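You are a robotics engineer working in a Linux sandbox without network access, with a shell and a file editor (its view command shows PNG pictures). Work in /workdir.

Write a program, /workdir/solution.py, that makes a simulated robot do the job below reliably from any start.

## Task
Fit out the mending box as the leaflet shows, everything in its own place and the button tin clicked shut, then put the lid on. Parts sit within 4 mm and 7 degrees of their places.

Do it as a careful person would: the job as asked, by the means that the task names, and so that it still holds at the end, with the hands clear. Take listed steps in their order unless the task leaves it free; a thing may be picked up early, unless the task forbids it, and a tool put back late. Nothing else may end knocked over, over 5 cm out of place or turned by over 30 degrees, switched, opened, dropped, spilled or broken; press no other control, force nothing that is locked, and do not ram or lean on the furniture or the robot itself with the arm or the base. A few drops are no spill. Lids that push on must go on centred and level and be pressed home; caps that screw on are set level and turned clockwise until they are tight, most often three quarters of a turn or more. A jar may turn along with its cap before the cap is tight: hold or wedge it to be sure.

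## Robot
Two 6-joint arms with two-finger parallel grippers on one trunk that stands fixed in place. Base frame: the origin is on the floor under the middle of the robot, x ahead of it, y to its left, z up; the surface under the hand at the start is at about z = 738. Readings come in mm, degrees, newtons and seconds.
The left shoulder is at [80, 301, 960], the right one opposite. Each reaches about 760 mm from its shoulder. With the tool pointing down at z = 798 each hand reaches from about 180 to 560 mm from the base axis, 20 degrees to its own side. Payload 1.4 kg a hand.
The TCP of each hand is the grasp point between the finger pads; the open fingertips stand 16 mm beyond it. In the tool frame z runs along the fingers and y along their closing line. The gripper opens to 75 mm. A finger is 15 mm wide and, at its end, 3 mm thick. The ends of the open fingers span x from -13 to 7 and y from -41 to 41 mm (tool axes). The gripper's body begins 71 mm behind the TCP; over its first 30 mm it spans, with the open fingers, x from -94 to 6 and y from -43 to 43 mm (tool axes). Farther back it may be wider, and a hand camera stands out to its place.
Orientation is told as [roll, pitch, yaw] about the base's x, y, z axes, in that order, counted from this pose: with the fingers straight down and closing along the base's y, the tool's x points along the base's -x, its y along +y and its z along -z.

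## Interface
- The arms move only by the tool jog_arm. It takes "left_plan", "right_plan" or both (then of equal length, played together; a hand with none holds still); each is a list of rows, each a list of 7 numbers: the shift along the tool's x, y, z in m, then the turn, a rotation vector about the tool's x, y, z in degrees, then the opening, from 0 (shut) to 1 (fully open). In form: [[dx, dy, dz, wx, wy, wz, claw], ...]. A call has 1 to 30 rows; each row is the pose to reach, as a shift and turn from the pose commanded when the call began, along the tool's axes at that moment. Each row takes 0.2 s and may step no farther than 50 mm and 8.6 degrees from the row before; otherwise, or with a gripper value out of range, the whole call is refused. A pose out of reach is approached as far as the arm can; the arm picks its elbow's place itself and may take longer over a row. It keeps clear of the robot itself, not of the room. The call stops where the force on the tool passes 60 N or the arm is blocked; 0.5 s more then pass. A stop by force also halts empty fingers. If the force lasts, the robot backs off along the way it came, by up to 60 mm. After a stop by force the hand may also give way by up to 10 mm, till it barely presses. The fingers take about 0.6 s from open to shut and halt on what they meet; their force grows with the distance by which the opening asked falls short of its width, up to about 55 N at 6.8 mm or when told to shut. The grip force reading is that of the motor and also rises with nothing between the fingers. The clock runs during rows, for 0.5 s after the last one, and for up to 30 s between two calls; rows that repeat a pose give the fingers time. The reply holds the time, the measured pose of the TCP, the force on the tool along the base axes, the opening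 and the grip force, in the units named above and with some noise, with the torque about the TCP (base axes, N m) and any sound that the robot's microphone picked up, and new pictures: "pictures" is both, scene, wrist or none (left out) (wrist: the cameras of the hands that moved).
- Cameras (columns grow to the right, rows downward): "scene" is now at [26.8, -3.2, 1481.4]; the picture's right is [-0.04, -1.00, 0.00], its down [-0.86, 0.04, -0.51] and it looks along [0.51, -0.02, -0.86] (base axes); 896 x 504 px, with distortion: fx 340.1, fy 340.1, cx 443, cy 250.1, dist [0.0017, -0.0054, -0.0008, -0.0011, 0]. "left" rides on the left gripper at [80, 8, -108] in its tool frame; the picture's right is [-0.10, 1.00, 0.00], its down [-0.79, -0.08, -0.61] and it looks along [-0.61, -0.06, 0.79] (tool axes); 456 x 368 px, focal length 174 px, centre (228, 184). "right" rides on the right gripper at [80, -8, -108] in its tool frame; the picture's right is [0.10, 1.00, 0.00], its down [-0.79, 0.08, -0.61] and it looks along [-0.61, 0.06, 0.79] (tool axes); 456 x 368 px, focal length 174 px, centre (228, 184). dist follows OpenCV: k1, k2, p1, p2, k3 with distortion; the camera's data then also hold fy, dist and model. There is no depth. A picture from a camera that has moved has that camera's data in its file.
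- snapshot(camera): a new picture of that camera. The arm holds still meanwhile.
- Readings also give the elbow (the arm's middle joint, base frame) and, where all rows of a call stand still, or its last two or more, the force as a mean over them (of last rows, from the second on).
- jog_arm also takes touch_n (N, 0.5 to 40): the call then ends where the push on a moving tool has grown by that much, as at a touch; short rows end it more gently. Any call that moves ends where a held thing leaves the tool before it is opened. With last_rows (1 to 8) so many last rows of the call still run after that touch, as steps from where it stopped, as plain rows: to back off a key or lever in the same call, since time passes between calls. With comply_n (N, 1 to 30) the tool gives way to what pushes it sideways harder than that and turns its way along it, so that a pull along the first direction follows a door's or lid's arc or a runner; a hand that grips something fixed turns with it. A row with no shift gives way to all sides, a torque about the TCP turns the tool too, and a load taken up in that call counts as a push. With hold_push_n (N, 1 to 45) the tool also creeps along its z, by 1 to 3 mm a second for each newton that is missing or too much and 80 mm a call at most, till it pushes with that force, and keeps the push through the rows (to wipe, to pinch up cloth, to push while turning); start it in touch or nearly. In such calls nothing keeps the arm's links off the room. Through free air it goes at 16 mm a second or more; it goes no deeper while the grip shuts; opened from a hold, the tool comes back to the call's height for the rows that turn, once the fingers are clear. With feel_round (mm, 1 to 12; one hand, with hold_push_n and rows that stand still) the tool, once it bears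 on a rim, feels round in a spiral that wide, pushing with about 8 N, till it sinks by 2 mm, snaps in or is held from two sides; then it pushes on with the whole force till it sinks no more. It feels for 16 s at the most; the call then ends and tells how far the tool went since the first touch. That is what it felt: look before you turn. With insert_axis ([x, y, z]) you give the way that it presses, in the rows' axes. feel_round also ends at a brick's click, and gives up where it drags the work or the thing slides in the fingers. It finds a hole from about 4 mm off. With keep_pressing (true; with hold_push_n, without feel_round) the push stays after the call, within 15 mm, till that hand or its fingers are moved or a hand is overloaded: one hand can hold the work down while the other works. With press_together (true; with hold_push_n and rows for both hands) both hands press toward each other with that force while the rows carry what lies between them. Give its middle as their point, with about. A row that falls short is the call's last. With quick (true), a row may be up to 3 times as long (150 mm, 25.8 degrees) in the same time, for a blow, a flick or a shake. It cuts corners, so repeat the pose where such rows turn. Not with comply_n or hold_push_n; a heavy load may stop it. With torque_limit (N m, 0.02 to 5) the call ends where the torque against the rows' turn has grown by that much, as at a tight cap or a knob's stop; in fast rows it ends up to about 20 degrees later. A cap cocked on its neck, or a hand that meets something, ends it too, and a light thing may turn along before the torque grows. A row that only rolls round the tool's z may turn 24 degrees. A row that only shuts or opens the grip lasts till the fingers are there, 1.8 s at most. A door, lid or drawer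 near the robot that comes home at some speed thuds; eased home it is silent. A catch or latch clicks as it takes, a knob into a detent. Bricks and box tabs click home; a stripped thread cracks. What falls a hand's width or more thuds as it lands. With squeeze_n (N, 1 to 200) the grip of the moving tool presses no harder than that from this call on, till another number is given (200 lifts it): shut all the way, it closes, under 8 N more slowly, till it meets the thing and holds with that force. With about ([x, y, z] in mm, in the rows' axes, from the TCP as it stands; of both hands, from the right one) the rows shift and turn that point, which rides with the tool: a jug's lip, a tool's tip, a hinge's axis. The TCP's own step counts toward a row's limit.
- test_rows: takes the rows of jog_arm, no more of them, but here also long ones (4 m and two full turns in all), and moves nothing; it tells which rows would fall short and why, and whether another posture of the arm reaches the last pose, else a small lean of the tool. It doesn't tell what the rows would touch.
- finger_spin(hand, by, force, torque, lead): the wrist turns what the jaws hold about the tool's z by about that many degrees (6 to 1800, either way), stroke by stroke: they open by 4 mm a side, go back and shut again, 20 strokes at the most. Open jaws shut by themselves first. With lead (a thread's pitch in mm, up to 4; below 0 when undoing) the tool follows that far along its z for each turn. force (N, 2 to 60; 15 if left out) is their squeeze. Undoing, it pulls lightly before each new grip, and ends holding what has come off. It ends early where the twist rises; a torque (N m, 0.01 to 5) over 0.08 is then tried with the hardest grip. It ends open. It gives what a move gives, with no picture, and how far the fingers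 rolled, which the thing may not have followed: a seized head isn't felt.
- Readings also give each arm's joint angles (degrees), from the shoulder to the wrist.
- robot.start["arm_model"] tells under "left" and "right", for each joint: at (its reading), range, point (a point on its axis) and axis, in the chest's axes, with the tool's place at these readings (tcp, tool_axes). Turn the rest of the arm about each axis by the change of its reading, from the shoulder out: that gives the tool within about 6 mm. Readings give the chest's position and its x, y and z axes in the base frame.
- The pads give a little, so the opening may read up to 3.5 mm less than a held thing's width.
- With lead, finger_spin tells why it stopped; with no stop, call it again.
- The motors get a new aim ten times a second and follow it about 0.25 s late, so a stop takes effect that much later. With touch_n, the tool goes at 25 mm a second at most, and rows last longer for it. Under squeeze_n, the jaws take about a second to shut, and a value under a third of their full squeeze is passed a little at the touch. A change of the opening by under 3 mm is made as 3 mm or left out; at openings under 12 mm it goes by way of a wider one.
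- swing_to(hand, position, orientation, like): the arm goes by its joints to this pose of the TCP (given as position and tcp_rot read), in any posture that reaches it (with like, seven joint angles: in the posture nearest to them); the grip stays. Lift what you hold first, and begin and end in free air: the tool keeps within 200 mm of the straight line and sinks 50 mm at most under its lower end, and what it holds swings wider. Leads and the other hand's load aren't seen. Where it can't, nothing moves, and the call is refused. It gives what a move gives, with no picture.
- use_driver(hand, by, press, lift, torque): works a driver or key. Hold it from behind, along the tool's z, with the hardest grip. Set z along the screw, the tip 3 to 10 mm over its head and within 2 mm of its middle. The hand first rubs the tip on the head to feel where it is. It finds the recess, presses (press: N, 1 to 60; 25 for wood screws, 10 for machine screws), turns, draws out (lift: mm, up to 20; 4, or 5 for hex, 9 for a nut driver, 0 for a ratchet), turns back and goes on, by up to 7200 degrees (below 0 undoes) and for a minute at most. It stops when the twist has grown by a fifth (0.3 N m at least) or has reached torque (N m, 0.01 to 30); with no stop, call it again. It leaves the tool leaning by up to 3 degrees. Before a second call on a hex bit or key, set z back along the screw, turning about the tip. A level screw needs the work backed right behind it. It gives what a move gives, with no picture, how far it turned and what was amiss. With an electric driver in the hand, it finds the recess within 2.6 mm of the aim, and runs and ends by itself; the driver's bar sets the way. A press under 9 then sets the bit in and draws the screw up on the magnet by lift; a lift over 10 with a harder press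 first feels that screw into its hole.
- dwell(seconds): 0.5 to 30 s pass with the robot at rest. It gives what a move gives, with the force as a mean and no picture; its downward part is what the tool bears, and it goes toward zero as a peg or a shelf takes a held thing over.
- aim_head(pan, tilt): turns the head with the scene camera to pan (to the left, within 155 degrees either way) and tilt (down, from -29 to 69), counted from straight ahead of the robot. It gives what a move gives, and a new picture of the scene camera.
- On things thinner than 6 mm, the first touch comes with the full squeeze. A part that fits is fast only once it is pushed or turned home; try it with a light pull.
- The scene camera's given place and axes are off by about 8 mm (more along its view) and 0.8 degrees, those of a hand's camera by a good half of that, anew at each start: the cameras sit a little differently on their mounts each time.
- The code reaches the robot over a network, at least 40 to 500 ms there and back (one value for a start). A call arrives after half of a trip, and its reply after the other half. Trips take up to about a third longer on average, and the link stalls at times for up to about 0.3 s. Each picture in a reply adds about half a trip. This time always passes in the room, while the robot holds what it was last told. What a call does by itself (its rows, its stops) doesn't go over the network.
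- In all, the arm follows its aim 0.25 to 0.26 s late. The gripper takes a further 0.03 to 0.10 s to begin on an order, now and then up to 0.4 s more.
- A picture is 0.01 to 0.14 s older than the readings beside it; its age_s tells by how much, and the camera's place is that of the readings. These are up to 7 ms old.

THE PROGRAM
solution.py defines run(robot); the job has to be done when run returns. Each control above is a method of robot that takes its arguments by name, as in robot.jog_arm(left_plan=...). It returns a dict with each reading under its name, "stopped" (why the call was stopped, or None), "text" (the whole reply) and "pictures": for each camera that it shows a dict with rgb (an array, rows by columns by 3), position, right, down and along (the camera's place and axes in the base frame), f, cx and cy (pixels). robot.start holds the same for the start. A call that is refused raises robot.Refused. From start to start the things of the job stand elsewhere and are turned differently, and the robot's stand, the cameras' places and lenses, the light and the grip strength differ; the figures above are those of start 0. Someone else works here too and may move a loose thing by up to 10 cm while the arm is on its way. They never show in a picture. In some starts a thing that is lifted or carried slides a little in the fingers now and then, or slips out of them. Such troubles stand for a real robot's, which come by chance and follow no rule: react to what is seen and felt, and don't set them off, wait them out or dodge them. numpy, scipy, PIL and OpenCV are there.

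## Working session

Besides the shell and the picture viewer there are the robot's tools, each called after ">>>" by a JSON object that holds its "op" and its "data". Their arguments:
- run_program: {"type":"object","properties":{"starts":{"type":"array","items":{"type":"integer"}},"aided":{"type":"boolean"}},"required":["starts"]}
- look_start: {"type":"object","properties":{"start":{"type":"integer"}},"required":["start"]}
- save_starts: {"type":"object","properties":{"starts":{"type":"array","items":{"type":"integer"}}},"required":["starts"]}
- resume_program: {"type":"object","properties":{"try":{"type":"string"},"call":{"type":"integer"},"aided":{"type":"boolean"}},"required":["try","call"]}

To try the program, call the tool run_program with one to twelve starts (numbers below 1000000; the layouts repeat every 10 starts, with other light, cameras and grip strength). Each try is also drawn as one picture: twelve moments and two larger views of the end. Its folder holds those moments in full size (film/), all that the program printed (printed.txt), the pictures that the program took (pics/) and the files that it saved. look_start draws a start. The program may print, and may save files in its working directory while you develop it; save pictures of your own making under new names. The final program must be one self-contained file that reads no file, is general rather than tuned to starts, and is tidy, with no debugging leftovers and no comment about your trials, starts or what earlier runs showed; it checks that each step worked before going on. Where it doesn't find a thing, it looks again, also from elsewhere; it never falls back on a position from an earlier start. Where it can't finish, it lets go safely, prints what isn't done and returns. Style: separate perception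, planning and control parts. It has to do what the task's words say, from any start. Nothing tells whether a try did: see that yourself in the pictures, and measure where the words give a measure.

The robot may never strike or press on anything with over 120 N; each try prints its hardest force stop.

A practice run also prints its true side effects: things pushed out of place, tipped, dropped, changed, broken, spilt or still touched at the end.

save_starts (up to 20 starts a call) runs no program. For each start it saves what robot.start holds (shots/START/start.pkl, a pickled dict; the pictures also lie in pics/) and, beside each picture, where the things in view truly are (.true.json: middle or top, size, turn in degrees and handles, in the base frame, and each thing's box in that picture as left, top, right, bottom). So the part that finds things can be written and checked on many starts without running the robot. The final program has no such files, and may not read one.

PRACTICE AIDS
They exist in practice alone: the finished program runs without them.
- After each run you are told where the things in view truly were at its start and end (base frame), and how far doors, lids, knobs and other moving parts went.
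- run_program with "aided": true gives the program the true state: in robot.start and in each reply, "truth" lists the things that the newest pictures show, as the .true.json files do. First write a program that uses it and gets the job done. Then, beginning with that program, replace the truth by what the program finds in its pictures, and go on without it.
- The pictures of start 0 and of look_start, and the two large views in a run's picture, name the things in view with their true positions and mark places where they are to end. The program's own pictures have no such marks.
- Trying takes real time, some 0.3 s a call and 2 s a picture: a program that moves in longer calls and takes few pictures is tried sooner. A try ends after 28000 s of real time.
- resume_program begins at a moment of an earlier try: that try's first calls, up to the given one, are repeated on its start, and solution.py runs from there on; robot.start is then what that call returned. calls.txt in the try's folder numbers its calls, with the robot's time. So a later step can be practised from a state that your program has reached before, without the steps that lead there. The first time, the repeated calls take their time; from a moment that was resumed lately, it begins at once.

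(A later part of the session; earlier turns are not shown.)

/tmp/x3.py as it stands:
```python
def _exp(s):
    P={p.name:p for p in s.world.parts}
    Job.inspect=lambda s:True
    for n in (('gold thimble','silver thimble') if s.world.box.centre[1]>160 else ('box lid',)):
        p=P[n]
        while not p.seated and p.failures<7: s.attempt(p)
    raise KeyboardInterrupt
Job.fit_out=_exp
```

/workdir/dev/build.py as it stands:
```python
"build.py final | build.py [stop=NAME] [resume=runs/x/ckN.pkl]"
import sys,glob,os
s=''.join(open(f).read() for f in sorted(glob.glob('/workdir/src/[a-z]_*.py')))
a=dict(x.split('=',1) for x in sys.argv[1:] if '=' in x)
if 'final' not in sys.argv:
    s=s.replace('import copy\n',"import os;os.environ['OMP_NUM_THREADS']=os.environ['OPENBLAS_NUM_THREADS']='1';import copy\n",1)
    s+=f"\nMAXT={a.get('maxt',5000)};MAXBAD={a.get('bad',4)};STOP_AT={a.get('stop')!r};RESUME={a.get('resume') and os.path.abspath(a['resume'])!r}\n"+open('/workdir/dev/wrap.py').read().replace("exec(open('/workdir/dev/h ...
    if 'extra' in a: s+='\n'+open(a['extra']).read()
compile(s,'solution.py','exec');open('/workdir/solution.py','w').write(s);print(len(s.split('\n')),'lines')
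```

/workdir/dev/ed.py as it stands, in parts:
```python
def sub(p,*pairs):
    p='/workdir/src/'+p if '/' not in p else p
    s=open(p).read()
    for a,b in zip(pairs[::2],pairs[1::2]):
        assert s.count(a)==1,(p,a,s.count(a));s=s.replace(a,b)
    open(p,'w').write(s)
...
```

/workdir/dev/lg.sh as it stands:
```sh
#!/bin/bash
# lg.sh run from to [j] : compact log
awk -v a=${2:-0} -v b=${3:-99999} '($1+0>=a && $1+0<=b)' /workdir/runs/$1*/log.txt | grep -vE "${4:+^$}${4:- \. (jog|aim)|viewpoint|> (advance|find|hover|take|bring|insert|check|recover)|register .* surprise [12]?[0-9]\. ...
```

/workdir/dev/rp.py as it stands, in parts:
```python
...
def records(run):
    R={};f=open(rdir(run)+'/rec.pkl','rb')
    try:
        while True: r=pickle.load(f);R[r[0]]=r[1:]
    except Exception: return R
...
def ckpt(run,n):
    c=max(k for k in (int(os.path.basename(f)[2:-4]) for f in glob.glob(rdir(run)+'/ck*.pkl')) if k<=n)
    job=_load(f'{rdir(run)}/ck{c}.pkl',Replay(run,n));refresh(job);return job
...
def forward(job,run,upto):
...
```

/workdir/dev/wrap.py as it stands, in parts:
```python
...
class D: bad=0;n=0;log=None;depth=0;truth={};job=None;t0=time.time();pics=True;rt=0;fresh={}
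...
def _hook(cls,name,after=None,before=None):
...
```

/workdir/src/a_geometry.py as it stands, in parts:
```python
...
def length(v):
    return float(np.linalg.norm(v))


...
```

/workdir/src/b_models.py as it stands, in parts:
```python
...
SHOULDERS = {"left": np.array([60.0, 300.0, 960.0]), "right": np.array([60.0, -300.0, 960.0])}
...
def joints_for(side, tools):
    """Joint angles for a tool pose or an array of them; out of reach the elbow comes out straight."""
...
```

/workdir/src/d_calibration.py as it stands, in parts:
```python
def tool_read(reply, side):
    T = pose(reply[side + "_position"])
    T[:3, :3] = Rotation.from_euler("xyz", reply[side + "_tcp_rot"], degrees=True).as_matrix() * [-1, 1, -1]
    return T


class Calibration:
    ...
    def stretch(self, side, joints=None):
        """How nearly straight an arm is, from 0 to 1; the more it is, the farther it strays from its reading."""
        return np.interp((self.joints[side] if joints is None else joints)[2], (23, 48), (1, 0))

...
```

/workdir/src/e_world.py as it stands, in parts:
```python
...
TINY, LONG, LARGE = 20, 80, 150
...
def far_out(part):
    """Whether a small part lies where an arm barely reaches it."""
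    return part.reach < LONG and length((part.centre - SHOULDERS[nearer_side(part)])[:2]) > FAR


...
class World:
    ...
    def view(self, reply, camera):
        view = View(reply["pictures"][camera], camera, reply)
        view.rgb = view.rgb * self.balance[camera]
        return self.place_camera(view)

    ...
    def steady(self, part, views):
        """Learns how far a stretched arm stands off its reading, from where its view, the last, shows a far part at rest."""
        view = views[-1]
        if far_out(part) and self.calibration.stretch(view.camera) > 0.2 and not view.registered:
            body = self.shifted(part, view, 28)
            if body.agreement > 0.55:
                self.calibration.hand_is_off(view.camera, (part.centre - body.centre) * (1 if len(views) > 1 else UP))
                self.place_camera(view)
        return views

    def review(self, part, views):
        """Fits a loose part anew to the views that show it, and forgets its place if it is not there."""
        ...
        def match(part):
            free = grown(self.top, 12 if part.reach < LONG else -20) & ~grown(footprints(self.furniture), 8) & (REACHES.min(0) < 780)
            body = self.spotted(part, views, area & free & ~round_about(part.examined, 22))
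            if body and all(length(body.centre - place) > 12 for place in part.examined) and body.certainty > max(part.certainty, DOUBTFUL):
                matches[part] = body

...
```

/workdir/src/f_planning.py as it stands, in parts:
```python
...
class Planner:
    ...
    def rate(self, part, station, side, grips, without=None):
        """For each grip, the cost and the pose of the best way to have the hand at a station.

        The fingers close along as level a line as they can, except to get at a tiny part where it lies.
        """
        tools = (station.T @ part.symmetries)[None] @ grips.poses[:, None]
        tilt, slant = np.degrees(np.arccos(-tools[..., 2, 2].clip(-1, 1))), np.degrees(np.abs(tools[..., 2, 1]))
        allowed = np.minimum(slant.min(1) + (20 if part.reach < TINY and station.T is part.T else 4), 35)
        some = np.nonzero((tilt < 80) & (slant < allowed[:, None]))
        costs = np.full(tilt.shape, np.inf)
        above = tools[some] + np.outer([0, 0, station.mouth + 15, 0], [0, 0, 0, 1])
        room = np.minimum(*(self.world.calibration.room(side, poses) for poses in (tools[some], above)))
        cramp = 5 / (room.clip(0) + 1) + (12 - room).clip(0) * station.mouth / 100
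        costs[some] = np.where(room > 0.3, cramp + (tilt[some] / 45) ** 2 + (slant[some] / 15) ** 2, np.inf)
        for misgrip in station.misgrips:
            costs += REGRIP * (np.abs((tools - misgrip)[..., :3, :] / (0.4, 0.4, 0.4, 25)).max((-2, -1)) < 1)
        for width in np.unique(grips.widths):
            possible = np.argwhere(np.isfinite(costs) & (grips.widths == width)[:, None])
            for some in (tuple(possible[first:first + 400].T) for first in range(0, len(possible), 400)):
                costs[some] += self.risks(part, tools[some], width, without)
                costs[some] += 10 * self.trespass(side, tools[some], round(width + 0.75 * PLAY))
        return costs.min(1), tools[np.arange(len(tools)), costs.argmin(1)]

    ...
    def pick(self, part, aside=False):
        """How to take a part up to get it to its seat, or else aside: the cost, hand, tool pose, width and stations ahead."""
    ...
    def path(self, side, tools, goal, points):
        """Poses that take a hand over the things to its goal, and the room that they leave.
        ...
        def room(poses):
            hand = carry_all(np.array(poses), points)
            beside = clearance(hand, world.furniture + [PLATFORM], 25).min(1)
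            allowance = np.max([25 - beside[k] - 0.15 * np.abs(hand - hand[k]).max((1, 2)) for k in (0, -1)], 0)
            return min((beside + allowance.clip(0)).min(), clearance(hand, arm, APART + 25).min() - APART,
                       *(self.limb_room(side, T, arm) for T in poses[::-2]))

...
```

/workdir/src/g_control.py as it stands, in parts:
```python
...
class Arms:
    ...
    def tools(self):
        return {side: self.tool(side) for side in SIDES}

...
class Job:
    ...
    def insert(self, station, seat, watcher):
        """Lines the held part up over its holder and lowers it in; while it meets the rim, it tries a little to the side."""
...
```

View /workdir/v/m.png

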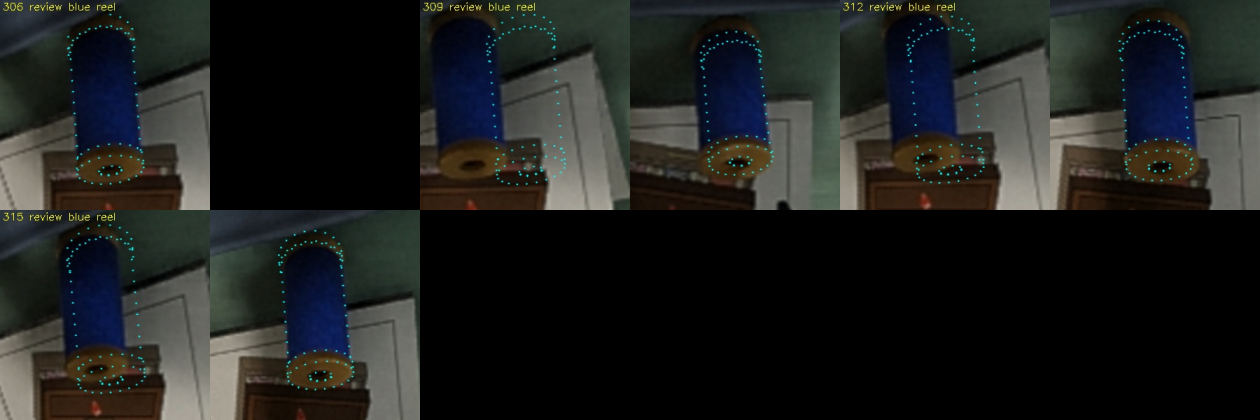

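```bash
cd /workdir && X="search_for" W=190 dev/lg.sh 051_start37 304 316 j; X="search_for" W=190 dev/lg.sh 051_start37 422 448 j; cat src/d_calibration.py
```

```text
304  jog lr 1 {'pictures': 'wrist'} [571.5, -105.3, 930.8] F [-1.3, 0.2, -0.2] w 74.9 
304 register right agr 0.71 surprise 1.5 box [519.2 61.6 742.5 -103.8]
304 register left agr 0.70 surprise 9.4 box [519.3 61.5 742.5 -103.8]
304 > check
304 seen_through 0.06 agr 0.78
304 check_seat green reel True off [-0.1 -0.9 -0 -1.1 -0.1 -0] [563.3 29.7 776.6] tilt 1 cert 0.29 terr [1.3 0.7 -1.4]
304 ATTEMPT blue reel 0 real 1203 cpu 171
304 > advance
304 > find
304 viewpoint left cost 2.3 [672 255 854] tilt 51
305  jog l 15 [674.4, 252.2, 848.0] F [-0.1, -0.1, 0.5] w 74.9 
306  jog l 1 {'pictures': 'wrist'} [674.4, 252.3, 848.0] F [-0.9, 0.8, -0.7] w 74.9 
306 review blue reel True [692.9 247.3 766.7] tilt 0 cert 0.31 terr [0.9 -0.7 -2.3]
306 > hover
306 pick blue reel cost 9.2 left [686 248 792] tilt 38 width 24 stations 1
307  jog l 1 {'squeeze_n': 200} [674.1, 251.4, 847.6] F [0.1, -0.2, 0.3] w 47.1 
308  jog l 10 [682.5, 247.3, 830.5] F [3.4, -1.1, -0.1] w 47.1 
309  jog l 1 {'pictures': 'wrist'} [682.2, 247.1, 829.6] F [1.7, -0.4, 0.4] w 47.1 
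309 review blue reel True [711.5 259.9 767.6] tilt 0 cert 0.12 terr [19.5 11.9 -1.4]
309 pick blue reel cost 11.0 left [703 262 792] tilt 45 width 24 stations 1
310  jog l 1 {'squeeze_n': 200} [682.2, 247.1, 829.6] F [1.1, -0.1, -0.9] w 47.1 
311  jog l 6 [707.3, 260.0, 834.7] F [-1.3, 1.2, -0.5] w 47.1 
312  jog l 1 {'pictures': 'wrist'} [707.3, 260.1, 834.7] F [-2.5, -0.8, 0.4] w 47.1 
312 review blue reel True [703.6 250.5 768.7] tilt 0 cert 0.14 terr [11.6 2.5 -0.3]
312 pick blue reel cost 10.3 left [696 254 793] tilt 45 width 24 stations 1
313  jog l 1 {'squeeze_n': 200} [707.3, 260.1, 834.7] F [-1.1, -0.1, -0.2] w 47.1 
314  jog l 4 [699.2, 253.1, 832.9] F [-1.9, 0.2, 0.5] w 47.1 
315  jog l 1 {'pictures': 'wrist'} [699.2, 253.1, 833.0] F [-1.1, -0.2, -0.1] w 47.1 
315 review blue reel True [690.2 255 773.9] tilt 1 cert 0.12 terr [-1.8 7 4.9]
315 MISHAP hover it keeps moving
315 > recover
315 ATTEMPT yellow reel 0 real 1236 cpu 181
315 > advance
315 > find
315 viewpoint left cost 1.9 [487 266 857] tilt 32
316  jog l 14 [490.1, 264.9, 854.5] F [0.0, -1.1, -0.4] w 74.9 
422  jog lr 1 {'pictures': 'wrist'} [567.6, -33.8, 935.2] F [-0.5, 1.3, -0.3] w 74.9 
422 register right agr 0.83 surprise 0.5 box [519.5 61.6 742.5 -103.8]
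422 > check
422 seen_through 0.04 agr 0.86
422 check_seat red reel True off [0.1 0 0.1 0.3 -0.3 -0] [573 68.8 776.8] tilt 0 cert 0.28 terr [1 0.8 -1.2]
422 ATTEMPT blue reel 1.0 real 1508 cpu 211
422 > advance
422 > find
422 viewpoint left cost 1.9 [677 251 887] tilt 55
423  jog l 9 [679.2, 249.1, 878.8] F [1.8, 0.5, 0.9] w 74.9 
424  jog l 1 {'pictures': 'wrist'} [679.2, 249.2, 878.6] F [0.8, 0.1, -0.3] w 74.9 
424 register left agr 0.73 surprise 5.8 box [519.3 61.6 742.5 -103.8]
424 review blue reel True [693.7 247.8 766.9] tilt 0 cert 0.39 terr [1.7 -0.2 -2.1]
424 viewpoint left cost 3.0 [676 215 868] tilt 55
425  jog l 24 [679.7, 216.7, 856.9] F [1.5, -0.2, -0.8] w 74.9 
426  jog l 1 [681.1, 214.6, 858.2] F [-1.5, 0.6, -0.4] w 74.9 
427  jog l 1 {'pictures': 'wrist'} [681.1, 214.7, 858.4] F [-0.1, 1.4, 0.7] w 74.9 
427 review blue reel True [694.5 248.9 767.3] tilt 0 cert 0.39 terr [2.5 0.9 -1.7]
427 > hover
427 pick blue reel cost 8.6 left [687 250 793] tilt 37 width 24 stations 1
428  jog l 1 {'squeeze_n': 200} [681.6, 214.8, 858.3] F [0.7, -0.2, 0.1] w 46.8 
429  jog l 14 [686.9, 248.4, 833.0] F [-0.5, -0.8, 0.3] w 46.8 
430  jog l 1 {'pictures': 'wrist'} [687.0, 249.0, 833.4] F [-1.6, 0.1, -0.1] w 46.8 
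430 review blue reel True [688.5 257.7 772.8] tilt 0 cert 0.31 terr [-3.5 9.7 3.8]
430 pick blue reel cost 6.7 left [681 259 798] tilt 38 width 24 stations 1
431  jog l 1 {'squeeze_n': 200} [687.1, 249.0, 833.4] F [-0.5, -0.2, 0.0] w 46.8 
432  jog l 3 [682.7, 257.6, 836.7] F [1.3, 0.1, -0.2] w 46.8 
433  jog l 1 {'pictures': 'wrist'} [682.5, 257.6, 836.2] F [0.7, 0.2, -0.9] w 46.8 
433 review blue reel True [690.8 260.7 781.3] tilt 0 cert 0.28 terr [-1.2 12.7 12.3]
433 pick blue reel cost 6.3 left [685 261 803] tilt 45 width 24 stations 1
434  jog l 1 {'squeeze_n': 200} [682.5, 257.6, 836.2] F [1.3, -0.7, 0.0] w 46.8 
435  jog l 7 [689.1, 260.7, 841.6] F [1.2, 0.8, 0.2] w 46.8 
436  jog l 1 {'pictures': 'wrist'} [688.6, 260.8, 840.8] F [0.9, 0.0, 0.1] w 46.8 
436 review blue reel True [694.2 251.9 766.8] tilt 0 cert 0.28 terr [2.2 3.9 -2.2]
436 MISHAP hover it keeps moving
436 > recover
436 ATTEMPT blue reel 2.0 real 1554 cpu 222
436 > advance
436 > find
436 viewpoint left cost 1.9 [659 293 862] tilt 42
437  jog l 12 [661.8, 292.4, 857.3] F [-3.2, 0.1, -1.0] w 74.9 
438  jog l 1 {'pictures': 'wrist'} [660.8, 292.6, 856.6] F [0.6, 0.0, 0.5] w 74.9 
438 review blue reel True [693.4 250.6 766.5] tilt 0 cert 0.39 terr [1.4 2.6 -2.5]
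438 viewpoint left cost 3.0 [685 276 883] tilt 61
439  jog l 24 [684.3, 278.0, 862.6] F [2.2, 0.4, 0.0] w 74.9 
440  jog l 4 [690.6, 273.3, 875.5] F [-0.7, -0.1, -0.2] w 74.9 
441  jog l 1 {'pictures': 'wrist'} [690.7, 273.4, 875.6] F [-0.9, 0.4, -0.3] w 74.9 
441 register left agr 0.72 surprise 7.7 box [519.2 61.7 742.5 -103.8]
441 review blue reel True [693.9 249.6 767.2] tilt 0 cert 0.39 terr [1.9 1.6 -1.8]
441 viewpoint left cost 4.3 [689 238 866] tilt 61
442  jog l 24 [687.0, 248.0, 843.1] F [-1.1, 0.4, 0.6] w 74.9 
443  jog l 9 [692.8, 239.0, 860.4] F [-3.2, 1.7, -0.1] w 74.9 
444  jog l 1 {'pictures': 'wrist'} [692.9, 239.0, 860.8] F [-2.3, 0.2, 0.4] w 74.9 
444 review blue reel True [693 252.5 768.9] tilt 0 cert 0.38 terr [1 4.5 -0.1]
444 > hover
444 pick blue reel cost 8.6 left [687 252 791] tilt 45 width 24 stations 1
445  jog l 1 {'squeeze_n': 200} [691.7, 239.6, 857.8] F [1.0, -1.2, 0.1] w 46.8 
446  jog l 17 [690.3, 251.1, 830.4] F [2.8, -1.3, 0.0] w 46.8 
447  jog l 1 {'pictures': 'wrist'} [689.3, 251.5, 828.4] F [0.8, -1.1, 0.3] w 46.8 
447 review blue reel True [693.5 250.8 767] tilt 0 cert 0.32 terr [1.5 2.8 -2]
447 > take
448  jog l 2 [690.1, 251.4, 815.4] F [-1.4, -0.9, 0.9] w 46.8 


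def tool_read(reply, side):
    T = pose(reply[side + "_position"])
    T[:3, :3] = Rotation.from_euler("xyz", reply[side + "_tcp_rot"], degrees=True).as_matrix() * [-1, 1, -1]
    return T


class Calibration:
    """A Kalman filter for the errors of arms and cameras, with the box as its measuring mark."""

    ARM_SPREADS = {
        "base": (2.5, 2.5, 3.0, 0.3, 0.3, 0.01),
        "joints": (0.6, 0.4, 0.4, 2.2, 1.8, 2.2),
        "sag": (0.3, 0.15, 0.08),
        "play": (0.08, 0.05, 0.04, 0.06, 0.04, 0.08),
        "tool": (0.8, 0.5, 1.3, 0.3, 0.3, 0.3),
    }
    USUAL_SAG = np.array([0.4, 0.1, 0.22])
    LAG = np.array([0.10, 0.06, 0.02, 0.03, 0.03, 0.05])
    TRUE_POSTURE = np.array([0.0, 35.0, 70.0, 75.0, 0.0, 0.0])

    def __init__(self, start):
        spreads = {"box": (200, 200, 15, 30), "scale": (0.05,), "scene": (5, 5, 9, 0.6, 0.6, 0.6)}
        spreads.update({(side, key): spread for side in SIDES for key, spread in self.ARM_SPREADS.items()})
        ends = np.cumsum([len(spread) for spread in spreads.values()])
        self.slots = {key: np.arange(end - len(spreads[key]), end) for key, end in zip(spreads, ends)}
        self.state, self.covariance = np.zeros(ends[-1]), np.diag(np.concatenate(list(spreads.values())) ** 2)
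        self.state[self.slots["scale"]] = 1.0
        self.joints = {side: joints_for(side, tool_read(start, side)) for side in SIDES}
        self.sense, self.stray = {side: np.zeros(6) for side in SIDES}, {}
        self.mounts = {side: inverse(tool_read(start, side)) @ View(start["pictures"][side]).told for side in SIDES}

    def __getitem__(self, key):
        return self.state[self.slots[key]]

    @property
    def box_pose(self):
        return pose(self["box"][:3], UP * self["box"][3])

    @property
    def scale(self):
        return self["scale"][0]

    def joint_errors(self, side, joints):
        """By how much the joints truly stand beyond their readings, for one row of them or many."""
        levers = np.subtract(*(np.sin(np.radians(np.cumsum(q[..., 1:4], -1))) for q in (joints, self.TRUE_POSTURE)))
        loads = (levers * [0.55, 0.35, 0.1]) @ np.tri(3) / [1.0, 0.45, 0.1]
        sag = ((self.USUAL_SAG + self[side, "sag"]) * loads) @ np.eye(6)[1:4]
        return self[side, "joints"] + self[side, "play"] + sag - self.LAG * self.sense[side]

    def base_error(self, side):
        """The arm's misplacement as a whole; straight ahead the joints' errors hardly shift the TCP."""
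        read, true = (joint_frames(side, self.TRUE_POSTURE + error)[-1][:3, 3] for error in (0, self[side, "joints"]))
        return moved(np.eye(4), self[side, "base"][:3] + read - true, self[side, "base"][3:], read)

    def stretch(self, side, joints=None):
        """How nearly straight an arm is, from 0 to 1; the more it is, the farther it strays from its reading."""
        return np.interp((self.joints[side] if joints is None else joints)[2], (23, 48), (1, 0))

    def true_tool(self, side, read):
        joints = joints_for(side, read)
        bent = joint_frames(side, joints + self.joint_errors(side, joints))[-1] @ inverse(joint_frames(side, joints)[-1])
        stray = self.stray.get(side, 0 * UP) * self.stretch(side, joints)
        return moved(self.base_error(side) @ bent @ read @ pose(*self[side, "tool"].reshape(2, 3)), stray)

    def reading_for(self, side, tool):
        """The reading at which the tool truly has this pose."""
        read = tool
        for _ in range(4):
            read = moved(read, *difference(tool, self.true_tool(side, read)).reshape(2, 3))
        return read

    def readings_for(self, side, tools):
        """Nearly the same for an array of poses."""
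        joints = joints_for(side, inverse(self.base_error(side)) @ tools @ inverse(pose(*self[side, "tool"].reshape(2, 3))))
        return tools_for(side, joints - self.joint_errors(side, joints))

    def room(self, side, tools):
        """How far tool poses lie within the arm's range: in degrees of a joint, or in mm of its stretch or from itself."""
        tools = inverse(self.base_error(side)) @ tools
        from_itself = camera_room(side, tools) - 6
        tools[..., :3, 3] -= self.stray.get(side, 0)
        joints = joints_for(side, tools) - self[side, "joints"]
        rooms = np.minimum(joints - JOINT_LIMITS[0], JOINT_LIMITS[1] - joints)
        rooms[..., 2] = np.minimum(rooms[..., 2], 515.6 - 516.2 * np.cos(np.radians(joints[..., 2] - 13.8) / 2))
        return np.minimum(rooms.min(-1), from_itself)

    def camera_pose(self, view):
        if view.camera == "scene":
            return view.told @ pose(*self["scene"].reshape(2, 3))
        return self.true_tool(view.camera, tool_read(view.reply, view.camera)) @ self.mounts[view.camera]

    def travelled(self, side, read):
        """Follows the arm: each joint lags against its last turn, and its other play is forgotten as it turns."""
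        turns = joints_for(side, read) - self.joints[side]
        self.joints[side] = self.joints[side] + turns
        self.sense[side] = np.clip(self.sense[side] + turns / 0.12, -1, 1)
        slots = self.slots[side, "play"]
        kept = np.exp(-np.abs(turns).max() / 25) * (0.8 + 0.2 * np.exp(-np.abs(turns) / 0.3))
        self.state[slots] *= kept
        self.covariance[slots] *= kept[:, None]
        self.covariance[:, slots] *= kept
        self.covariance[slots, slots] += (1 - kept ** 2) * np.square(self.ARM_SPREADS["play"])

    def hand_is_off(self, side, shift):
        """Takes in that the hand of a stretched arm stands off by a shift from where it was thought to be."""
        self.stray[side] = self.stray.get(side, 0) + shift / max(self.stretch(side), 0.6)

    def arm_may_be_off(self, side):
        slots = self.slots[side, "play"]
        self.covariance[slots, slots] += 8 * np.square(self.ARM_SPREADS["play"])

    def box_may_have_moved(self, distance):
        slots = self.slots["box"]
        self.covariance[slots, slots] += np.square([distance, distance, 0, distance / 2.5])

    def fix_frame(self):
        """From now on the box's present pose and size count as true, so that things found stay where they are."""
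        slots = np.r_[self.slots["box"], self.slots["scale"]]
        tied = self.covariance[slots]
        self.covariance = self.covariance - tied.T @ np.linalg.solve(tied[:, slots] * (1 + 1e-6), tied)

    def mount_camera(self, side, views):
        """Finds how a camera sits on its hand from the open fingers, which stay sharp in the mean of its views."""
        view, given = copy.copy(views[0]), self.mounts[side]
        view.rgb = np.mean([v.rgb for v in views], 0)
        sight = view, Body("fingers", finger_solids(FULL_OPENING), np.eye(4)), [Body("palm", palm_solids(FULL_OPENING), np.eye(4))]

        def arrange(x):
            view.T = moved(given, x[:3] * 3, x[3:] * 0.3)

        search(arrange, grid(*[(3, 0.33)] * 3, *[(0, 1)] * 3), sight)
        given = view.T
        fit(arrange, 6, lambda: [sight], (6, 4, 2))
        self.mounts[side] = view.T

    def learn(self, view, box, noise, limit=np.inf):
        """Takes in a view that was fitted to the box, unless it is more surprising than the limit.

        noise is the covariance of the camera's fitted pose. Returns the surprise, which is about 6 as a rule.
        """
        seen = inverse(box.T) @ view.T

        def misfit(state):
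            self.state = state
            scaled = seen.copy()
            scaled[:3, 3] *= self.scale / box.scale
            return difference(self.box_pose @ scaled, self.camera_pose(view))

        before = state = self.state.copy()
        for _ in range(2):
            base = misfit(state)
            J = np.array([misfit(state + 1e-4 * e) - base for e in np.eye(len(state))]).T / 1e-4
            news = J @ (state - before) - base
            weight = np.linalg.inv(J @ self.covariance @ J.T + noise)
            gain = self.covariance @ J.T @ weight
            state = before + gain @ news
        self.state, surprise = before, news @ weight @ news
        if surprise < limit:
            self.state, self.covariance = state, self.covariance - gain @ J @ self.covariance
            self.covariance = (self.covariance + self.covariance.T) / 2
        return surprise
```

```bash
cd /workdir && cat > /tmp/r3.py <<'E'
exec(open('/workdir/dev/rp.py').read())
D.log=open('/dev/null','w')
import re
# for every hover/straddle review of non-far parts: stretch vs error
rows=[]
for d in sorted(glob.glob('runs/047_*')+glob.glob('runs/051_*')):
    run=os.path.basename(d);R=records(run)
    prev={}
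    for l in open(d+'/log.txt'):
        m=re.match(r' *(\d+) +\d+s( +)review (.*?) True \[(.*?)\] .*terr \[(.*?)\]',l)
        if not m: continue
        n=int(m[1]);c=np.array(m[4].split(),float);e=np.array(m[5].split(),float)
        o=R[n][2];sides=[k[:-5] for k in R[n][1] if k.endswith('_plan')]
        if len(sides)!=1: continue
        s=sides[0];q=joints_for(s,tool_read(o,s))[2]
        if len(m[2])>5 and m[3] in prev and length((c-SHOULDERS[s])[:2])<680 and q<55 and 'lid' not in m[3]: rows.append((round(q),run,n,m[3],(e-prev[m[3]]).round(1).tolist()))
        if len(m[2])==5: prev[m[3]]=e
for r in sorted(rows): print(*r)
E
python /tmp/r3.py | head -70
```

```text
(no output)
```

```bash
cd /workdir && grep "review blue" runs/051_start37/log.txt | head -3 | cat -A | cut -c1-140; sed -i 's/len(m\[2\])>5 and/len(m[2])>W0 and/; s/len(m\[2\])==5/len(m[2])==W0/; s/^rows=\[\]/rows=[];W0=int(sys.argv[1])/' /tmp/r3.py
```

```text
 306   811s     review blue reel True [692.9 247.3 766.7] tilt 0 cert 0.31 terr [ 0.9 -0.7 -2.3] [0.2s]$
 309   818s     review blue reel True [711.5 259.9 767.6] tilt 0 cert 0.12 terr [19.5 11.9 -1.4] [1.5s]$
 312   825s     review blue reel True [703.6 250.5 768.7] tilt 0 cert 0.14 terr [11.6  2.5 -0.3] [1.4s]$
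```

```bash
cd /workdir && cat > /tmp/r3.py <<'E'
exec(open('/workdir/dev/rp.py').read())
D.log=open('/dev/null','w')
import re
rows=[]
for d in sorted(glob.glob('runs/047_*')+glob.glob('runs/051_*')):
    run=os.path.basename(d);R=records(run)
    prev={};hov=False
    for l in open(d+'/log.txt'):
        if '> hover' in l: hov=True
        if '> find' in l: hov=False
        m=re.match(r' *(\d+) +\d+s( +)review (.*?) True \[(.*?)\] .*terr \[(.*?)\]',l)
        if not m: continue
        n=int(m[1]);c=np.array(m[4].split(),float);e=np.array(m[5].split(),float)
        if n not in R: continue
        o=R[n][2];sides=[k[:-5] for k in R[n][1] if k.endswith('_plan')]
        if len(sides)!=1: continue
        s=sides[0];q=joints_for(s,tool_read(o,s))[2]
        if hov and m[3] in prev and length((c-SHOULDERS[s])[:2])<680 and q<55 and 'lid' not in m[3]: rows.append((round(q),run,n,m[3],round(length((c-SHOULDERS[s])[:2])),(e-prev[m[3]]).round(1).tolist()))
        if not hov: prev[m[3]]=e
for r in sorted(rows): print(*r)
E
python /tmp/r3.py | head -70
```

```text
18 047_start37 438 blue reel 632 [-2.8, 10.6, 7.6]
18 051_start37 430 blue reel 630 [-6.0, 8.8, 5.5]
19 047_start37 295 blue reel 656 [19.4, 12.2, -0.1]
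19 051_start34 187 black reel 587 [13.1, 2.9, -0.3]
20 051_start37 433 blue reel 632 [-3.7, 11.8, 14.0]
21 047_start34 184 black reel 588 [13.1, 3.4, 0.1]
21 047_start37 440 blue reel 632 [-2.0, 10.3, 8.9]
22 047_start47 304 blue reel 634 [-3.9, 11.3, 11.0]
22 051_start56 316 short divider 2 580 [-0.1, -0.1, 0.2]
24 047_start40 534 silver thimble 502 [7.3, -1.5, -5.5]
25 047_start44 226 black reel 586 [10.6, 2.0, 6.0]
25 051_start37 309 blue reel 653 [18.6, 12.6, 0.9]
26 047_start37 457 blue reel 633 [-1.0, 9.2, 7.2]
26 047_start37 466 blue reel 642 [7.2, 7.2, -8.6]
26 047_start46 97 short divider 2 670 [1.2, 2.5, 0.0]
26 047_start46 106 short divider 2 671 [-0.6, 0.5, 2.0]
26 051_start51 108 short divider 1 609 [0.2, 0.0, 0.1]
26 051_start56 97 short divider 1 667 [-0.1, 4.6, 0.0]
27 047_start47 311 blue reel 635 [-2.4, 12.1, 10.2]
29 051_start51 117 short divider 1 609 [0.1, -0.2, 0.2]
30 051_start50 223 red reel 562 [0.4, -2.2, -0.1]
30 051_start50 698 pin cushion 545 [2.1, -3.3, 1.0]
31 047_start47 728 pin cushion 553 [0.2, 0.0, -0.8]
32 047_start43 258 red reel 629 [-0.7, -2.1, -0.6]
32 047_start47 302 blue reel 636 [-2.6, 7.0, 8.7]
33 047_start37 448 blue reel 636 [1.8, 6.0, -5.0]
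33 051_start45 350 yellow reel 590 [1.1, -1.5, 1.1]
33 051_start51 193 red reel 608 [1.0, 0.2, 0.3]
34 047_start34 187 black reel 587 [7.9, 6.3, 1.0]
34 047_start44 229 black reel 582 [6.3, 1.8, 0.7]
34 051_start37 312 blue reel 646 [10.7, 3.2, 2.0]
34 051_start50 458 purple needle case 423 [-1.8, -1.3, 1.6]
35 047_start37 94 short divider 1 629 [0.7, 0.6, 0.2]
35 047_start48 219 black reel 665 [0.6, -0.3, 1.4]
35 051_start34 191 black reel 583 [6.7, 3.4, 0.7]
35 051_start56 324 short divider 2 580 [-0.2, -0.5, 0.5]
35 051_start58 227 black reel 665 [-0.3, 2.1, 0.5]
36 051_start37 715 pin cushion 516 [-3.8, 5.7, 6.2]
36 051_start58 123 short divider 1 575 [-0.4, 0.0, 0.1]
37 047_start37 103 short divider 1 630 [0.0, -0.5, -0.2]
37 051_start53 273 red reel 628 [-0.8, -1.3, 0.1]
38 047_start47 186 black reel 567 [1.8, -0.4, -0.7]
38 051_start37 315 blue reel 632 [-2.7, 7.7, 7.2]
38 051_start37 721 pin cushion 517 [-3.1, 3.7, 4.3]
38 051_start51 202 red reel 608 [1.3, -0.2, 0.7]
39 047_start37 180 black reel 570 [3.0, 1.3, 0.8]
39 051_start49 270 black reel 564 [-1.1, 1.1, 1.0]
39 051_start50 232 red reel 561 [-1.7, -1.9, -0.2]
40 047_start37 476 blue reel 636 [0.2, -0.1, 0.6]
40 047_start39 261 black reel 565 [-1.3, 1.0, 0.0]
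40 047_start40 225 red reel 558 [-0.6, -1.0, -0.4]
40 047_start47 196 black reel 570 [4.9, -0.3, -0.3]
40 047_start49 273 black reel 561 [-0.6, -0.7, -0.4]
40 051_start37 195 black reel 567 [0.3, 0.7, -0.3]
40 051_start50 709 pin cushion 544 [0.9, -3.5, 0.9]
40 051_start56 106 short divider 1 669 [1.4, 2.2, -0.2]
40 051_start58 236 black reel 665 [-0.5, 1.1, 1.6]
40 051_start58 354 blue reel 595 [0.1, -1.2, -0.5]
41 047_start48 293 blue reel 595 [0.2, 0.0, -0.7]
41 047_start49 641 pin cushion 526 [0.2, 2.1, 0.6]
41 051_start49 653 pin cushion 528 [-0.1, 0.2, 0.0]
42 047_start37 485 blue reel 636 [-0.3, 1.1, 0.2]
42 047_start39 629 pin cushion 529 [0.3, -1.2, -0.1]
42 047_start43 590 pin cushion 495 [-0.3, -1.0, -0.5]
42 047_start47 739 pin cushion 554 [0.5, 0.0, -0.3]
42 051_start50 96 short divider 1 588 [0.0, -0.2, 0.2]
43 047_start34 53 long divider 510 [2.0, -2.4, 1.3]
43 047_start43 268 red reel 629 [-1.4, -2.7, -0.2]
43 047_start48 227 black reel 663 [-0.7, -0.6, 0.9]
43 051_start45 358 yellow reel 590 [1.6, -3.0, 0.9]
```

```bash
cd /workdir && cat > /tmp/e1.py <<'E'
import sys;sys.path.insert(0,'/workdir/dev')
from ed import *
sub('d_calibration.py','''if joints is None else joints)[2], (23, 48)''','''if joints is None else joints)[..., 2], (23, 48)''')
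sub('e_world.py','''shows a far part at rest."""''','''shows a small part at rest."""''',
'''        if far_out(part) and self.calibration.stretch(view.camera) > 0.2 and not view.registered:''',
'''        if part.reach < LONG and self.calibration.stretch(view.camera) > (0.2 if far_out(part) else 0.4) and not view.registered:''')
sub('f_planning.py','''        cramp = 5 / (room.clip(0) + 1) + (12 - room).clip(0) * station.mouth / 100
''','''        stretch = self.world.calibration.stretch(side, joints_for(side, tools[some]))
        cramp = 5 / (room.clip(0) + 1) + (12 - room).clip(0) * station.mouth / 100 + 2.5 * stretch
''')
E
python /tmp/e1.py && python dev/build.py bad=7 maxt=9000 && cat > /tmp/r1.py <<'E'
exec(open('/workdir/dev/rp.py').read())
_hook(Calibration,'hand_is_off',lambda s,r,side,sh:f'{sh} stray {s.stray}')
for run,n,m in (('051_start37',304,309),('051_start37',422,430),('051_start34',180,187)):
    job=ckpt(run,n);w=job.world
    V=forward(job,run,m);vs=[V[k][0] for k in sorted(V)]
    p=next(p for p in w.parts if p.name==('blue reel' if '37' in run else 'black reel'))
    w.review(p,vs[:-1]);job.planner.pick(p)
    w.review(p,w.steady(p,vs[-3:]))
E
python /tmp/r1.py 2>&1 | grep -v " jog\|viewpoint\|path" | cut -c1-200 | tail -30
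```

```text
3053 lines
 309     0s  review blue reel True [692.9 247.7 766.7] tilt 0 cert 0.31 terr [ 0.9 -0.3 -2.3] [0.2s]
 309     0s  pick blue reel cost 9.6 left [686. 249. 792.] tilt 38 width 24.679627963267492 stations 1 [1.3s]
 309     0s  hand_is_off [ -0.2 -11.8 -11.9] stray {'left': array([ -0.2, -12.8, -13. ])} [0.0s]
 309     0s  review blue reel True [692.3 247.6 767. ] tilt 0 cert 0.31 terr [ 0.3 -0.4 -2. ] [0.3s]
 424     0s  register left agr 0.73 surprise 7.2 box [ 519.2   61.7  742.5 -103.8] scale 0.949 [0.1s]
 430     0s  review blue reel True [693.7 250.1 766.5] tilt 0 cert 0.35 terr [ 1.7  2.1 -2.5] [0.5s]
 430     0s  pick blue reel cost 7.2 left [686. 250. 792.] tilt 38 width 24.679627763667494 stations 1 [1.4s]
 430     0s  hand_is_off [ 1.1  9.4 11.1] stray {'left': array([ 5.8, -6.5, -5.1])} [0.0s]
 430     0s  review blue reel True [693.3 250.1 766.8] tilt 0 cert 0.36 terr [ 1.3  2.1 -2.2] [0.3s]
 187     0s  review black reel True [483.3 689.5 777.3] tilt 0 cert 0.35 terr [-1.7 -1.5  1.3] [0.2s]
 187     0s  pick black reel cost 5.0 left [484. 685. 801.] tilt 38 width 26.992257493886207 stations 1 [2.1s]
 187     0s  hand_is_off [-12.3  -4.9  -5.3] stray {'left': array([-12.3,  -4.9,  -5.3])} [0.0s]
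 187     0s  review black reel True [483.3 689.4 776.8] tilt 0 cert 0.46 terr [-1.7 -1.6  0.8] [0.3s]
```

```bash
cd /workdir && python dev/build.py bad=7 maxt=4000 extra=/tmp/x3.py
```

```text
3062 lines
```

>>> {"op": "run_program", "data": {"starts": [49,51,149,152], "aided": true}}

```text
start 49: the program ran to its end; ended at 306 s after 102 calls; force stops 0; side effects: none; picture: runs/052_start49/film.png
truly, at the start (base frame, mm): mending box middle [539.0, 122.0, 770.0], turned 11.0 degrees; long divider middle [570.0, -145.0, 768.0], turned 11.0 degrees; short divider middle [512.0, -100.0, 768.0], turned 11.0 degrees; short divider middle [612.0, -109.0, 768.0], turned 11.0 degrees; mending box lid middle [591.0, -252.0, 780.0], turned 11.0 degrees; white thread reel middle [452.0, 326.0, 773.0], turned -157.0 degrees; yellow thread reel middle [372.0, 382.0, 773.0], turned -37.0 degrees; red thread reel middle [720.0, 567.0, 767.0], turned 147.0 degrees; green thread reel middle [530.0, 451.0, 773.0], turned -93.0 degrees; blue thread reel middle [577.0, 318.0, 773.0], turned -59.0 degrees; black thread reel middle [538.0, 590.0, 767.0], turned 102.0 degrees; gold thimble middle [340.0, 303.0, 755.0], turned 94.0 degrees; silver thimble middle [399.0, 562.0, 757.0], turned 114.0 degrees; green needle case middle [429.0, 370.0, 779.0], turned 169.0 degrees; purple needle case middle [475.0, 522.0, 779.0], turned 121.0 degrees; pin cushion middle [534.0, 522.0, 775.0], turned -93.0 degrees
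truly, at the end (base frame, mm): mending box middle [543.0, 125.0, 770.0], turned 11.0 degrees; long divider middle [570.0, -145.0, 768.0], turned 11.0 degrees; short divider middle [512.0, -100.0, 768.0], turned 11.0 degrees; short divider middle [612.0, -109.0, 768.0], turned 11.0 degrees; mending box lid middle [543.0, 126.0, 823.0], turned 11.0 degrees; white thread reel middle [452.0, 326.0, 773.0], turned -157.0 degrees; yellow thread reel middle [372.0, 382.0, 773.0], turned -37.0 degrees; blue thread reel middle [577.0, 318.0, 773.0], turned -59.0 degrees; gold thimble middle [340.0, 303.0, 755.0], turned 94.0 degrees; silver thimble middle [399.0, 562.0, 757.0], turned 114.0 degrees; button tin middle [526.0, 380.0, 770.0], turned -93.0 degrees; tape measure middle [383.0, 303.0, 772.0], turned 1.0 degrees; button tin lid middle [373.0, 532.0, 752.0], turned -93.0 degrees; divider tray middle [583.0, -213.0, 748.0], turned -79.0 degrees; mending box leaflet middle [857.0, 235.0, 862.0], turned -93.0 degrees; notions tray middle [486.0, 422.0, 758.0], turned -93.0 degrees
stopped

start 51: the program ran to its end; ended at 361 s after 102 calls; force stops 0; side effects: none; picture: runs/052_start51/film.png
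truly, at the start (base frame, mm): mending box middle [530.0, 41.0, 764.0], turned -98.0 degrees; long divider middle [496.0, -216.0, 761.0], turned -7.0 degrees; short divider middle [459.0, -159.0, 761.0], turned -7.0 degrees; short divider middle [541.0, -195.0, 761.0], turned -7.0 degrees; mending box lid middle [483.0, -317.0, 773.0], turned -7.0 degrees; white thread reel middle [586.0, 244.0, 767.0], turned -43.0 degrees; yellow thread reel middle [511.0, 259.0, 767.0], turned -13.0 degrees; red thread reel middle [652.0, 427.0, 767.0], turned -59.0 degrees; green thread reel middle [569.0, 389.0, 767.0], turned -97.0 degrees; blue thread reel middle [628.0, 247.0, 767.0], turned -97.0 degrees; black thread reel middle [807.0, 378.0, 761.0], turned 119.0 degrees; gold thimble middle [372.0, 260.0, 752.0], turned -169.0 degrees; silver thimble middle [453.0, 441.0, 749.0], turned -133.0 degrees; green needle case middle [508.0, 320.0, 772.0], turned -81.0 degrees; purple needle case middle [501.0, 464.0, 772.0], turned -97.0 degrees; pin cushion middle [577.0, 455.0, 768.0], turned -97.0 degrees
truly, at the end (base frame, mm): mending box middle [532.0, 42.0, 764.0], turned -98.0 degrees; long divider middle [494.0, -216.0, 761.0], turned -7.0 degrees; short divider middle [458.0, -159.0, 761.0], turned -7.0 degrees; short divider middle [540.0, -195.0, 761.0], turned -7.0 degrees; mending box lid middle [532.0, 43.0, 813.0], turned 82.0 degrees; white thread reel middle [586.0, 244.0, 767.0], turned -43.0 degrees; yellow thread reel middle [511.0, 259.0, 767.0], turned -13.0 degrees; red thread reel middle [652.0, 427.0, 767.0], turned -59.0 degrees; green thread reel middle [569.0, 389.0, 767.0], turned -97.0 degrees; blue thread reel middle [628.0, 247.0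, 767.0], turned -97.0 degrees; gold thimble middle [372.0, 260.0, 752.0], turned -169.0 degrees; green needle case middle [508.0, 320.0, 772.0], turned -81.0 degrees; purple needle case middle [501.0, 464.0, 772.0], turned -97.0 degrees; pin cushion middle [577.0, 455.0, 768.0], turned -97.0 degrees; button tin middle [561.0, 322.0, 764.0], turned -97.0 degrees; tape measure middle [412.0, 379.0, 766.0], turned 173.0 degrees
stopped

start 149: the program ran to its end; ended at 343 s after 106 calls; force stops 0; side effects: none; picture: runs/052_start149/film.png
truly, at the start (base frame, mm): mending box middle [539.0, 122.0, 770.0], turned 11.0 degrees; long divider middle [570.0, -145.0, 768.0], turned 11.0 degrees; short divider middle [512.0, -100.0, 768.0], turned 11.0 degrees; short divider middle [612.0, -109.0, 768.0], turned 11.0 degrees; mending box lid middle [591.0, -252.0, 780.0], turned 11.0 degrees; white thread reel middle [452.0, 326.0, 773.0], turned -157.0 degrees; yellow thread reel middle [372.0, 382.0, 773.0], turned -37.0 degrees; red thread reel middle [719.0, 567.0, 767.0], turned 147.0 degrees; green thread reel middle [530.0, 451.0, 773.0], turned -93.0 degrees; blue thread reel middle [577.0, 318.0, 773.0], turned -59.0 degrees; black thread reel middle [538.0, 590.0, 767.0], turned 102.0 degrees; gold thimble middle [340.0, 304.0, 755.0], turned 94.0 degrees; silver thimble middle [398.0, 561.0, 757.0], turned 107.0 degrees; green needle case middle [429.0, 370.0, 779.0], turned 169.0 degrees; purple needle case middle [474.0, 522.0, 779.0], turned 121.0 degrees; pin cushion middle [534.0, 522.0, 775.0], turned -93.0 degrees
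truly, at the end (base frame, mm): mending box middle [543.0, 124.0, 770.0], turned 11.0 degrees; long divider middle [570.0, -145.0, 768.0], turned 11.0 degrees; short divider middle [512.0, -100.0, 768.0], turned 11.0 degrees; short divider middle [612.0, -109.0, 768.0], turned 11.0 degrees; mending box lid middle [543.0, 125.0, 823.0], turned 11.0 degrees; white thread reel middle [452.0, 326.0, 773.0], turned -157.0 degrees; yellow thread reel middle [372.0, 382.0, 773.0], turned -37.0 degrees; blue thread reel middle [577.0, 318.0, 773.0], turned -59.0 degrees; gold thimble middle [340.0, 304.0, 755.0], turned 94.0 degrees; silver thimble middle [398.0, 561.0, 757.0], turned 107.0 degrees; green needle case middle [429.0, 370.0, 779.0], turned 169.0 degrees; button tin middle [525.0, 380.0, 770.0], turned -93.0 degrees; tape measure middle [383.0, 303.0, 772.0], turned 1.0 degrees; button tin lid middle [373.0, 532.0, 752.0], turned -93.0 degrees; divider tray middle [583.0, -213.0, 748.0], turned -79.0 degrees; mending box leaflet middle [857.0, 235.0, 862.0], turned -93.0 degrees
stopped

start 152: the simulator could not run this start; take another
```

```bash
cd /workdir && cat > dev/lid.sh <<'E'
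for d in runs/$1_*; do n=$(grep -n "in_hand box lid" $d/log.txt | head -1 | cut -d: -f1); [ -z "$n" ] && continue; echo "$d $(tail -n +$n $d/log.txt | grep -E "droop|lower |sink |check_seat box|> press" | sed -E 's/^ *[0-9]+ +[0-9]+s +//; s/\[[0-9.]+s\]//; s/check_seat box lid/CS/; s/\] \[.*terr/] terr/; s/  +/ /g; s/> press_home/P/' | tr '\n' ' ' | cut -c1-330)"; done
E
sh dev/lid.sh 052; cat dev/build.py; cat dev/wrap.py | head -90
```

```text
runs/052_start149 droop [-4.1 -1.9 -4.8 -0.8 0.9 0.5]  lower 2.9  lower 2.4  P lower 10.0  lower 10.4  CS True off [ 0.6 1.1 -0.8 -0.2 0.1 -0.2] terr [-0.3 -1.3 -2.9]  
runs/052_start49 droop [ -6.9 -4.7 -10.4 -1.3 2.2 0.6]  lower 3.6  lower 2.2  P lower 11.3  lower 10.3  CS True off [ 1.7 4.6 1.3 -0. 0.1 -0. ] terr [ 2.3 0.5 -2.5]  
runs/052_start51 droop [-3.1 -4. -4.4 -1.5 0.9 -0.3]  lower 3.0  lower 2.9  P lower 11.2  lower 11.6  CS True off [ 0.1 -0.6 -3.4 -0.1 0.4 -0.4] terr [-1.3 -3.4 -5.6]  
"build.py final | build.py [stop=NAME] [resume=runs/x/ckN.pkl]"
import sys,glob,os
s=''.join(open(f).read() for f in sorted(glob.glob('/workdir/src/[a-z]_*.py')))
a=dict(x.split('=',1) for x in sys.argv[1:] if '=' in x)
if 'final' not in sys.argv:
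    s=s.replace('import copy\n',"import os;os.environ['OMP_NUM_THREADS']=os.environ['OPENBLAS_NUM_THREADS']='1';import copy\n",1)
    s+=f"\nMAXT={a.get('maxt',5000)};MAXBAD={a.get('bad',4)};STOP_AT={a.get('stop')!r};RESUME={a.get('resume') and os.path.abspath(a['resume'])!r}\n"+open('/workdir/dev/wrap.py').read().replace("exec(open('/workdir/dev/hooks.py').read())",open('/workdir/dev/hooks.py').read())
    if 'extra' in a: s+='\n'+open(a['extra']).read()
compile(s,'solution.py','exec');open('/workdir/solution.py','w').write(s);print(len(s.split('\n')),'lines')


# ---------------- DEV WRAPPER ----------------
import os,sys,time,pickle,traceback,io
np.set_printoptions(suppress=True,linewidth=220,precision=1)
cv2.setNumThreads(1)
_G=globals()
class _P(pickle.Pickler):
    def persistent_id(s,o):
        if isinstance(o,type) and _G.get(o.__name__) is o and o.__module__==Body.__module__: return o.__name__
        if o is PLATFORM: return 'PLATFORM'
class _U(pickle.Unpickler):
    def persistent_load(s,n): return _G[n]
class D: bad=0;n=0;log=None;depth=0;truth={};job=None;t0=time.time();pics=True;rt=0;fresh={}
def LOG(*a): print(f'{D.n:4d} {D.rt:5.0f}s '+' '*D.depth,*a,file=D.log,flush=True)
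def _tn(n): return {'box lid':'mending box lid','box':'mending box'}.get(n,n.replace(' reel',' thread reel').rstrip(' 12'))
def _st(p):
    if p is None or p.T is None: return 'None'
    L=D.truth.get(_tn(p.name),[]);s=f'{p.centre.round(1)} tilt {angle_between(p.T[:3,2],UP):.0f} cert {p.certainty:.2f}'
    if L: s+=f" terr {min((p.centre-t['centre'] for t in L),key=length).round(1)}"+('' if D.fresh[_tn(p.name)]==D.n else '(old)')
    return s
def _pack(o):
    o=dict(o);o['pictures']={c:{**p,'rgb':cv2.imencode('.png',np.asarray(p['rgb']),[cv2.IMWRITE_PNG_COMPRESSION,1])[1]} for c,p in (o.get('pictures') or {}).items()};return o
def _unpack(o):
    o=dict(o);o['pictures']={c:{**p,'rgb':cv2.imdecode(p['rgb'],1)} for c,p in o['pictures'].items()};return o
def _seen(name,kw,o):
    D.n+=1;D.rt=o['t'];T={}
    for t in o.get('truth') or []: T.setdefault(t['name'],[]).append(t);D.fresh[t['name']]=D.n
    D.truth.update(T)
    sides=[c for c in SIDES if c+'_plan' in kw];c=sides[-1] if sides else 'left'
    extra=[l for l in o['text'].split('\n') if not l.startswith(('t:','left_','right_','chest','head','left joints allow','right joints allow','pictures','truth')) and 'pics/' not in l]
    LOG('.',name[:3],''.join(x[0] for x in sides),len(kw.get(c+'_plan',[])),{k:(np.round(v,2).tolist() if isinstance(v,list) else v) for k,v in kw.items() if '_plan' not in k} or '',o[c+'_position'],'F',o[c+'_contact_force'],'w',o[c+'_grip_width'],' | '.join(extra).replace('the force on the tool changed by as much as was asked; the commanded pose now lies on the row\'s line, as far along as the tool got','touch')[:400])
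class Rec:
    def __init__(s,r): s.r,s.start,s.Refused,s.f=r,r.start,r.Refused,open('rec.pkl','wb');pickle.dump((D.n,'start',{},_pack(r.start)),s.f)
    def __getattr__(s,name):
        def call(**kw):
            if os.path.exists('/workdir/STOP') or time.time()-D.t0>MAXT: raise KeyboardInterrupt
            o=getattr(s.r,name)(**kw);_seen(name,kw,o);pickle.dump((D.n,name,kw,_pack(o)),s.f);s.f.flush();return o
        return call
def _ov(tag,body,views,world):
    if not D.pics or body is None or body.T is None or not views: return
    ims=[]
    for v in views[-3:]:
        c=v.project(body.centre).clip(0,v.size);r=float(np.clip(1.5*body.reach*v.f/length(body.centre-v.eye),30,190));s=150/r
        M=np.array([[s,0,150-c[0]*s],[0,s,150-c[1]*s]]);im=cv2.warpAffine(np.clip(v.rgb*1.15,0,255).astype(np.uint8),M,(300,300),flags=cv2.INTER_CUBIC)
        w=body.outward(body.edges(v.eye)[0]);w=w[v.sees(w,[body]+world.fixed()+world.known(body)+v.hands,.3)]
        for p in v.project(w): cv2.circle(im,tuple(np.int32((M@[*p,1])*16).tolist()),10,(0,255,255),-1,cv2.LINE_AA,4)
        ims.append(im)
    im=np.hstack(ims)[...,::-1].copy();cv2.putText(im,f'{D.n} {tag} {body.name}',(3,14),0,.5,(0,255,255),1)
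    os.makedirs('ov',exist_ok=True);cv2.imwrite(f"ov/{D.n:04d}_{tag}_{body.name.replace(' ','_')}.jpg",im)
def _hook(cls,name,after=None,before=None):
    f=getattr(cls,name)
    def g(s,*a,**k):
        if before: before(s,*a,**k)
        t=time.process_time();D.depth+=1
        try: r=f(s,*a,**k)
        except Exception as e:
            if not hasattr(e,'told'):
                e.told=1;LOG('MISHAP',name,e);D.bad+=1
                if not isinstance(e,Mishap): traceback.print_exc(file=D.log)
            raise
        finally: D.depth-=1
        m=after and after(s,r,*a,**k)
        if m: LOG(name,m,f'[{time.process_time()-t:.1f}s]')
        return r
    setattr(cls,name,g)
def _tl(T): return 'None' if T is None else f'{T[:3,3].round()} tilt {angle_between(T[:3,2],-UP):.0f}'
def _ck(s,part):
    r=s.arms.robot;s.arms.robot=None
    if D.pics:
        with open(f'ck{D.n}.pkl','wb') as f: _P(f).dump((D.n,s,D.truth,D.fresh))
    s.arms.robot=r;LOG('ATTEMPT',part.name,part.failures,f'real {time.time()-D.t0:.0f} cpu {time.process_time():.0f}')
    if os.path.exists('/workdir/STOP') or os.path.exists('STOP') or (STOP_AT or '#') in part.name or D.bad>=MAXBAD: raise KeyboardInterrupt
exec(open('/workdir/dev/hooks.py').read())
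_run=run
def _load(path,robot):
    D.n,job,D.truth,D.fresh=_U(open(path,'rb')).load();job.arms.robot=robot;return job
def run(robot):
    D.log=open('log.txt','w');init=Job.__init__
    def keep(s,r):
        if RESUME: s.__dict__.update(_load(RESUME,r).__dict__);s.arms.reply=r.start;Job.get_bearings=lambda s:None;refresh(s)
        else: init(s,r)
        D.job=s
    Job.__init__=keep
    Job.finish=(lambda f:lambda s:(f(s) if sum(not p.seated for p in s.world.parts)<8 else None))(Job.finish)
    try: _run(Rec(robot))
    except KeyboardInterrupt: print('stopped')
    except Exception: traceback.print_exc(file=D.log);print(traceback.format_exc()[-500:])
    LOG('END',[p.name for p in D.job.world.parts if not p.seated],f'real {time.time()-D.t0:.0f} cpu {time.process_time():.0f}')
def refresh(job):
```

```bash
cd /workdir && python dev/build.py bad=10 maxt=9000; rm -rf runs/00* runs/01* runs/02* runs/03* 2>/dev/null; df -h . | tail -1
```

```text
3053 lines
/dev/vda        252G   12G   71G  14% /
```

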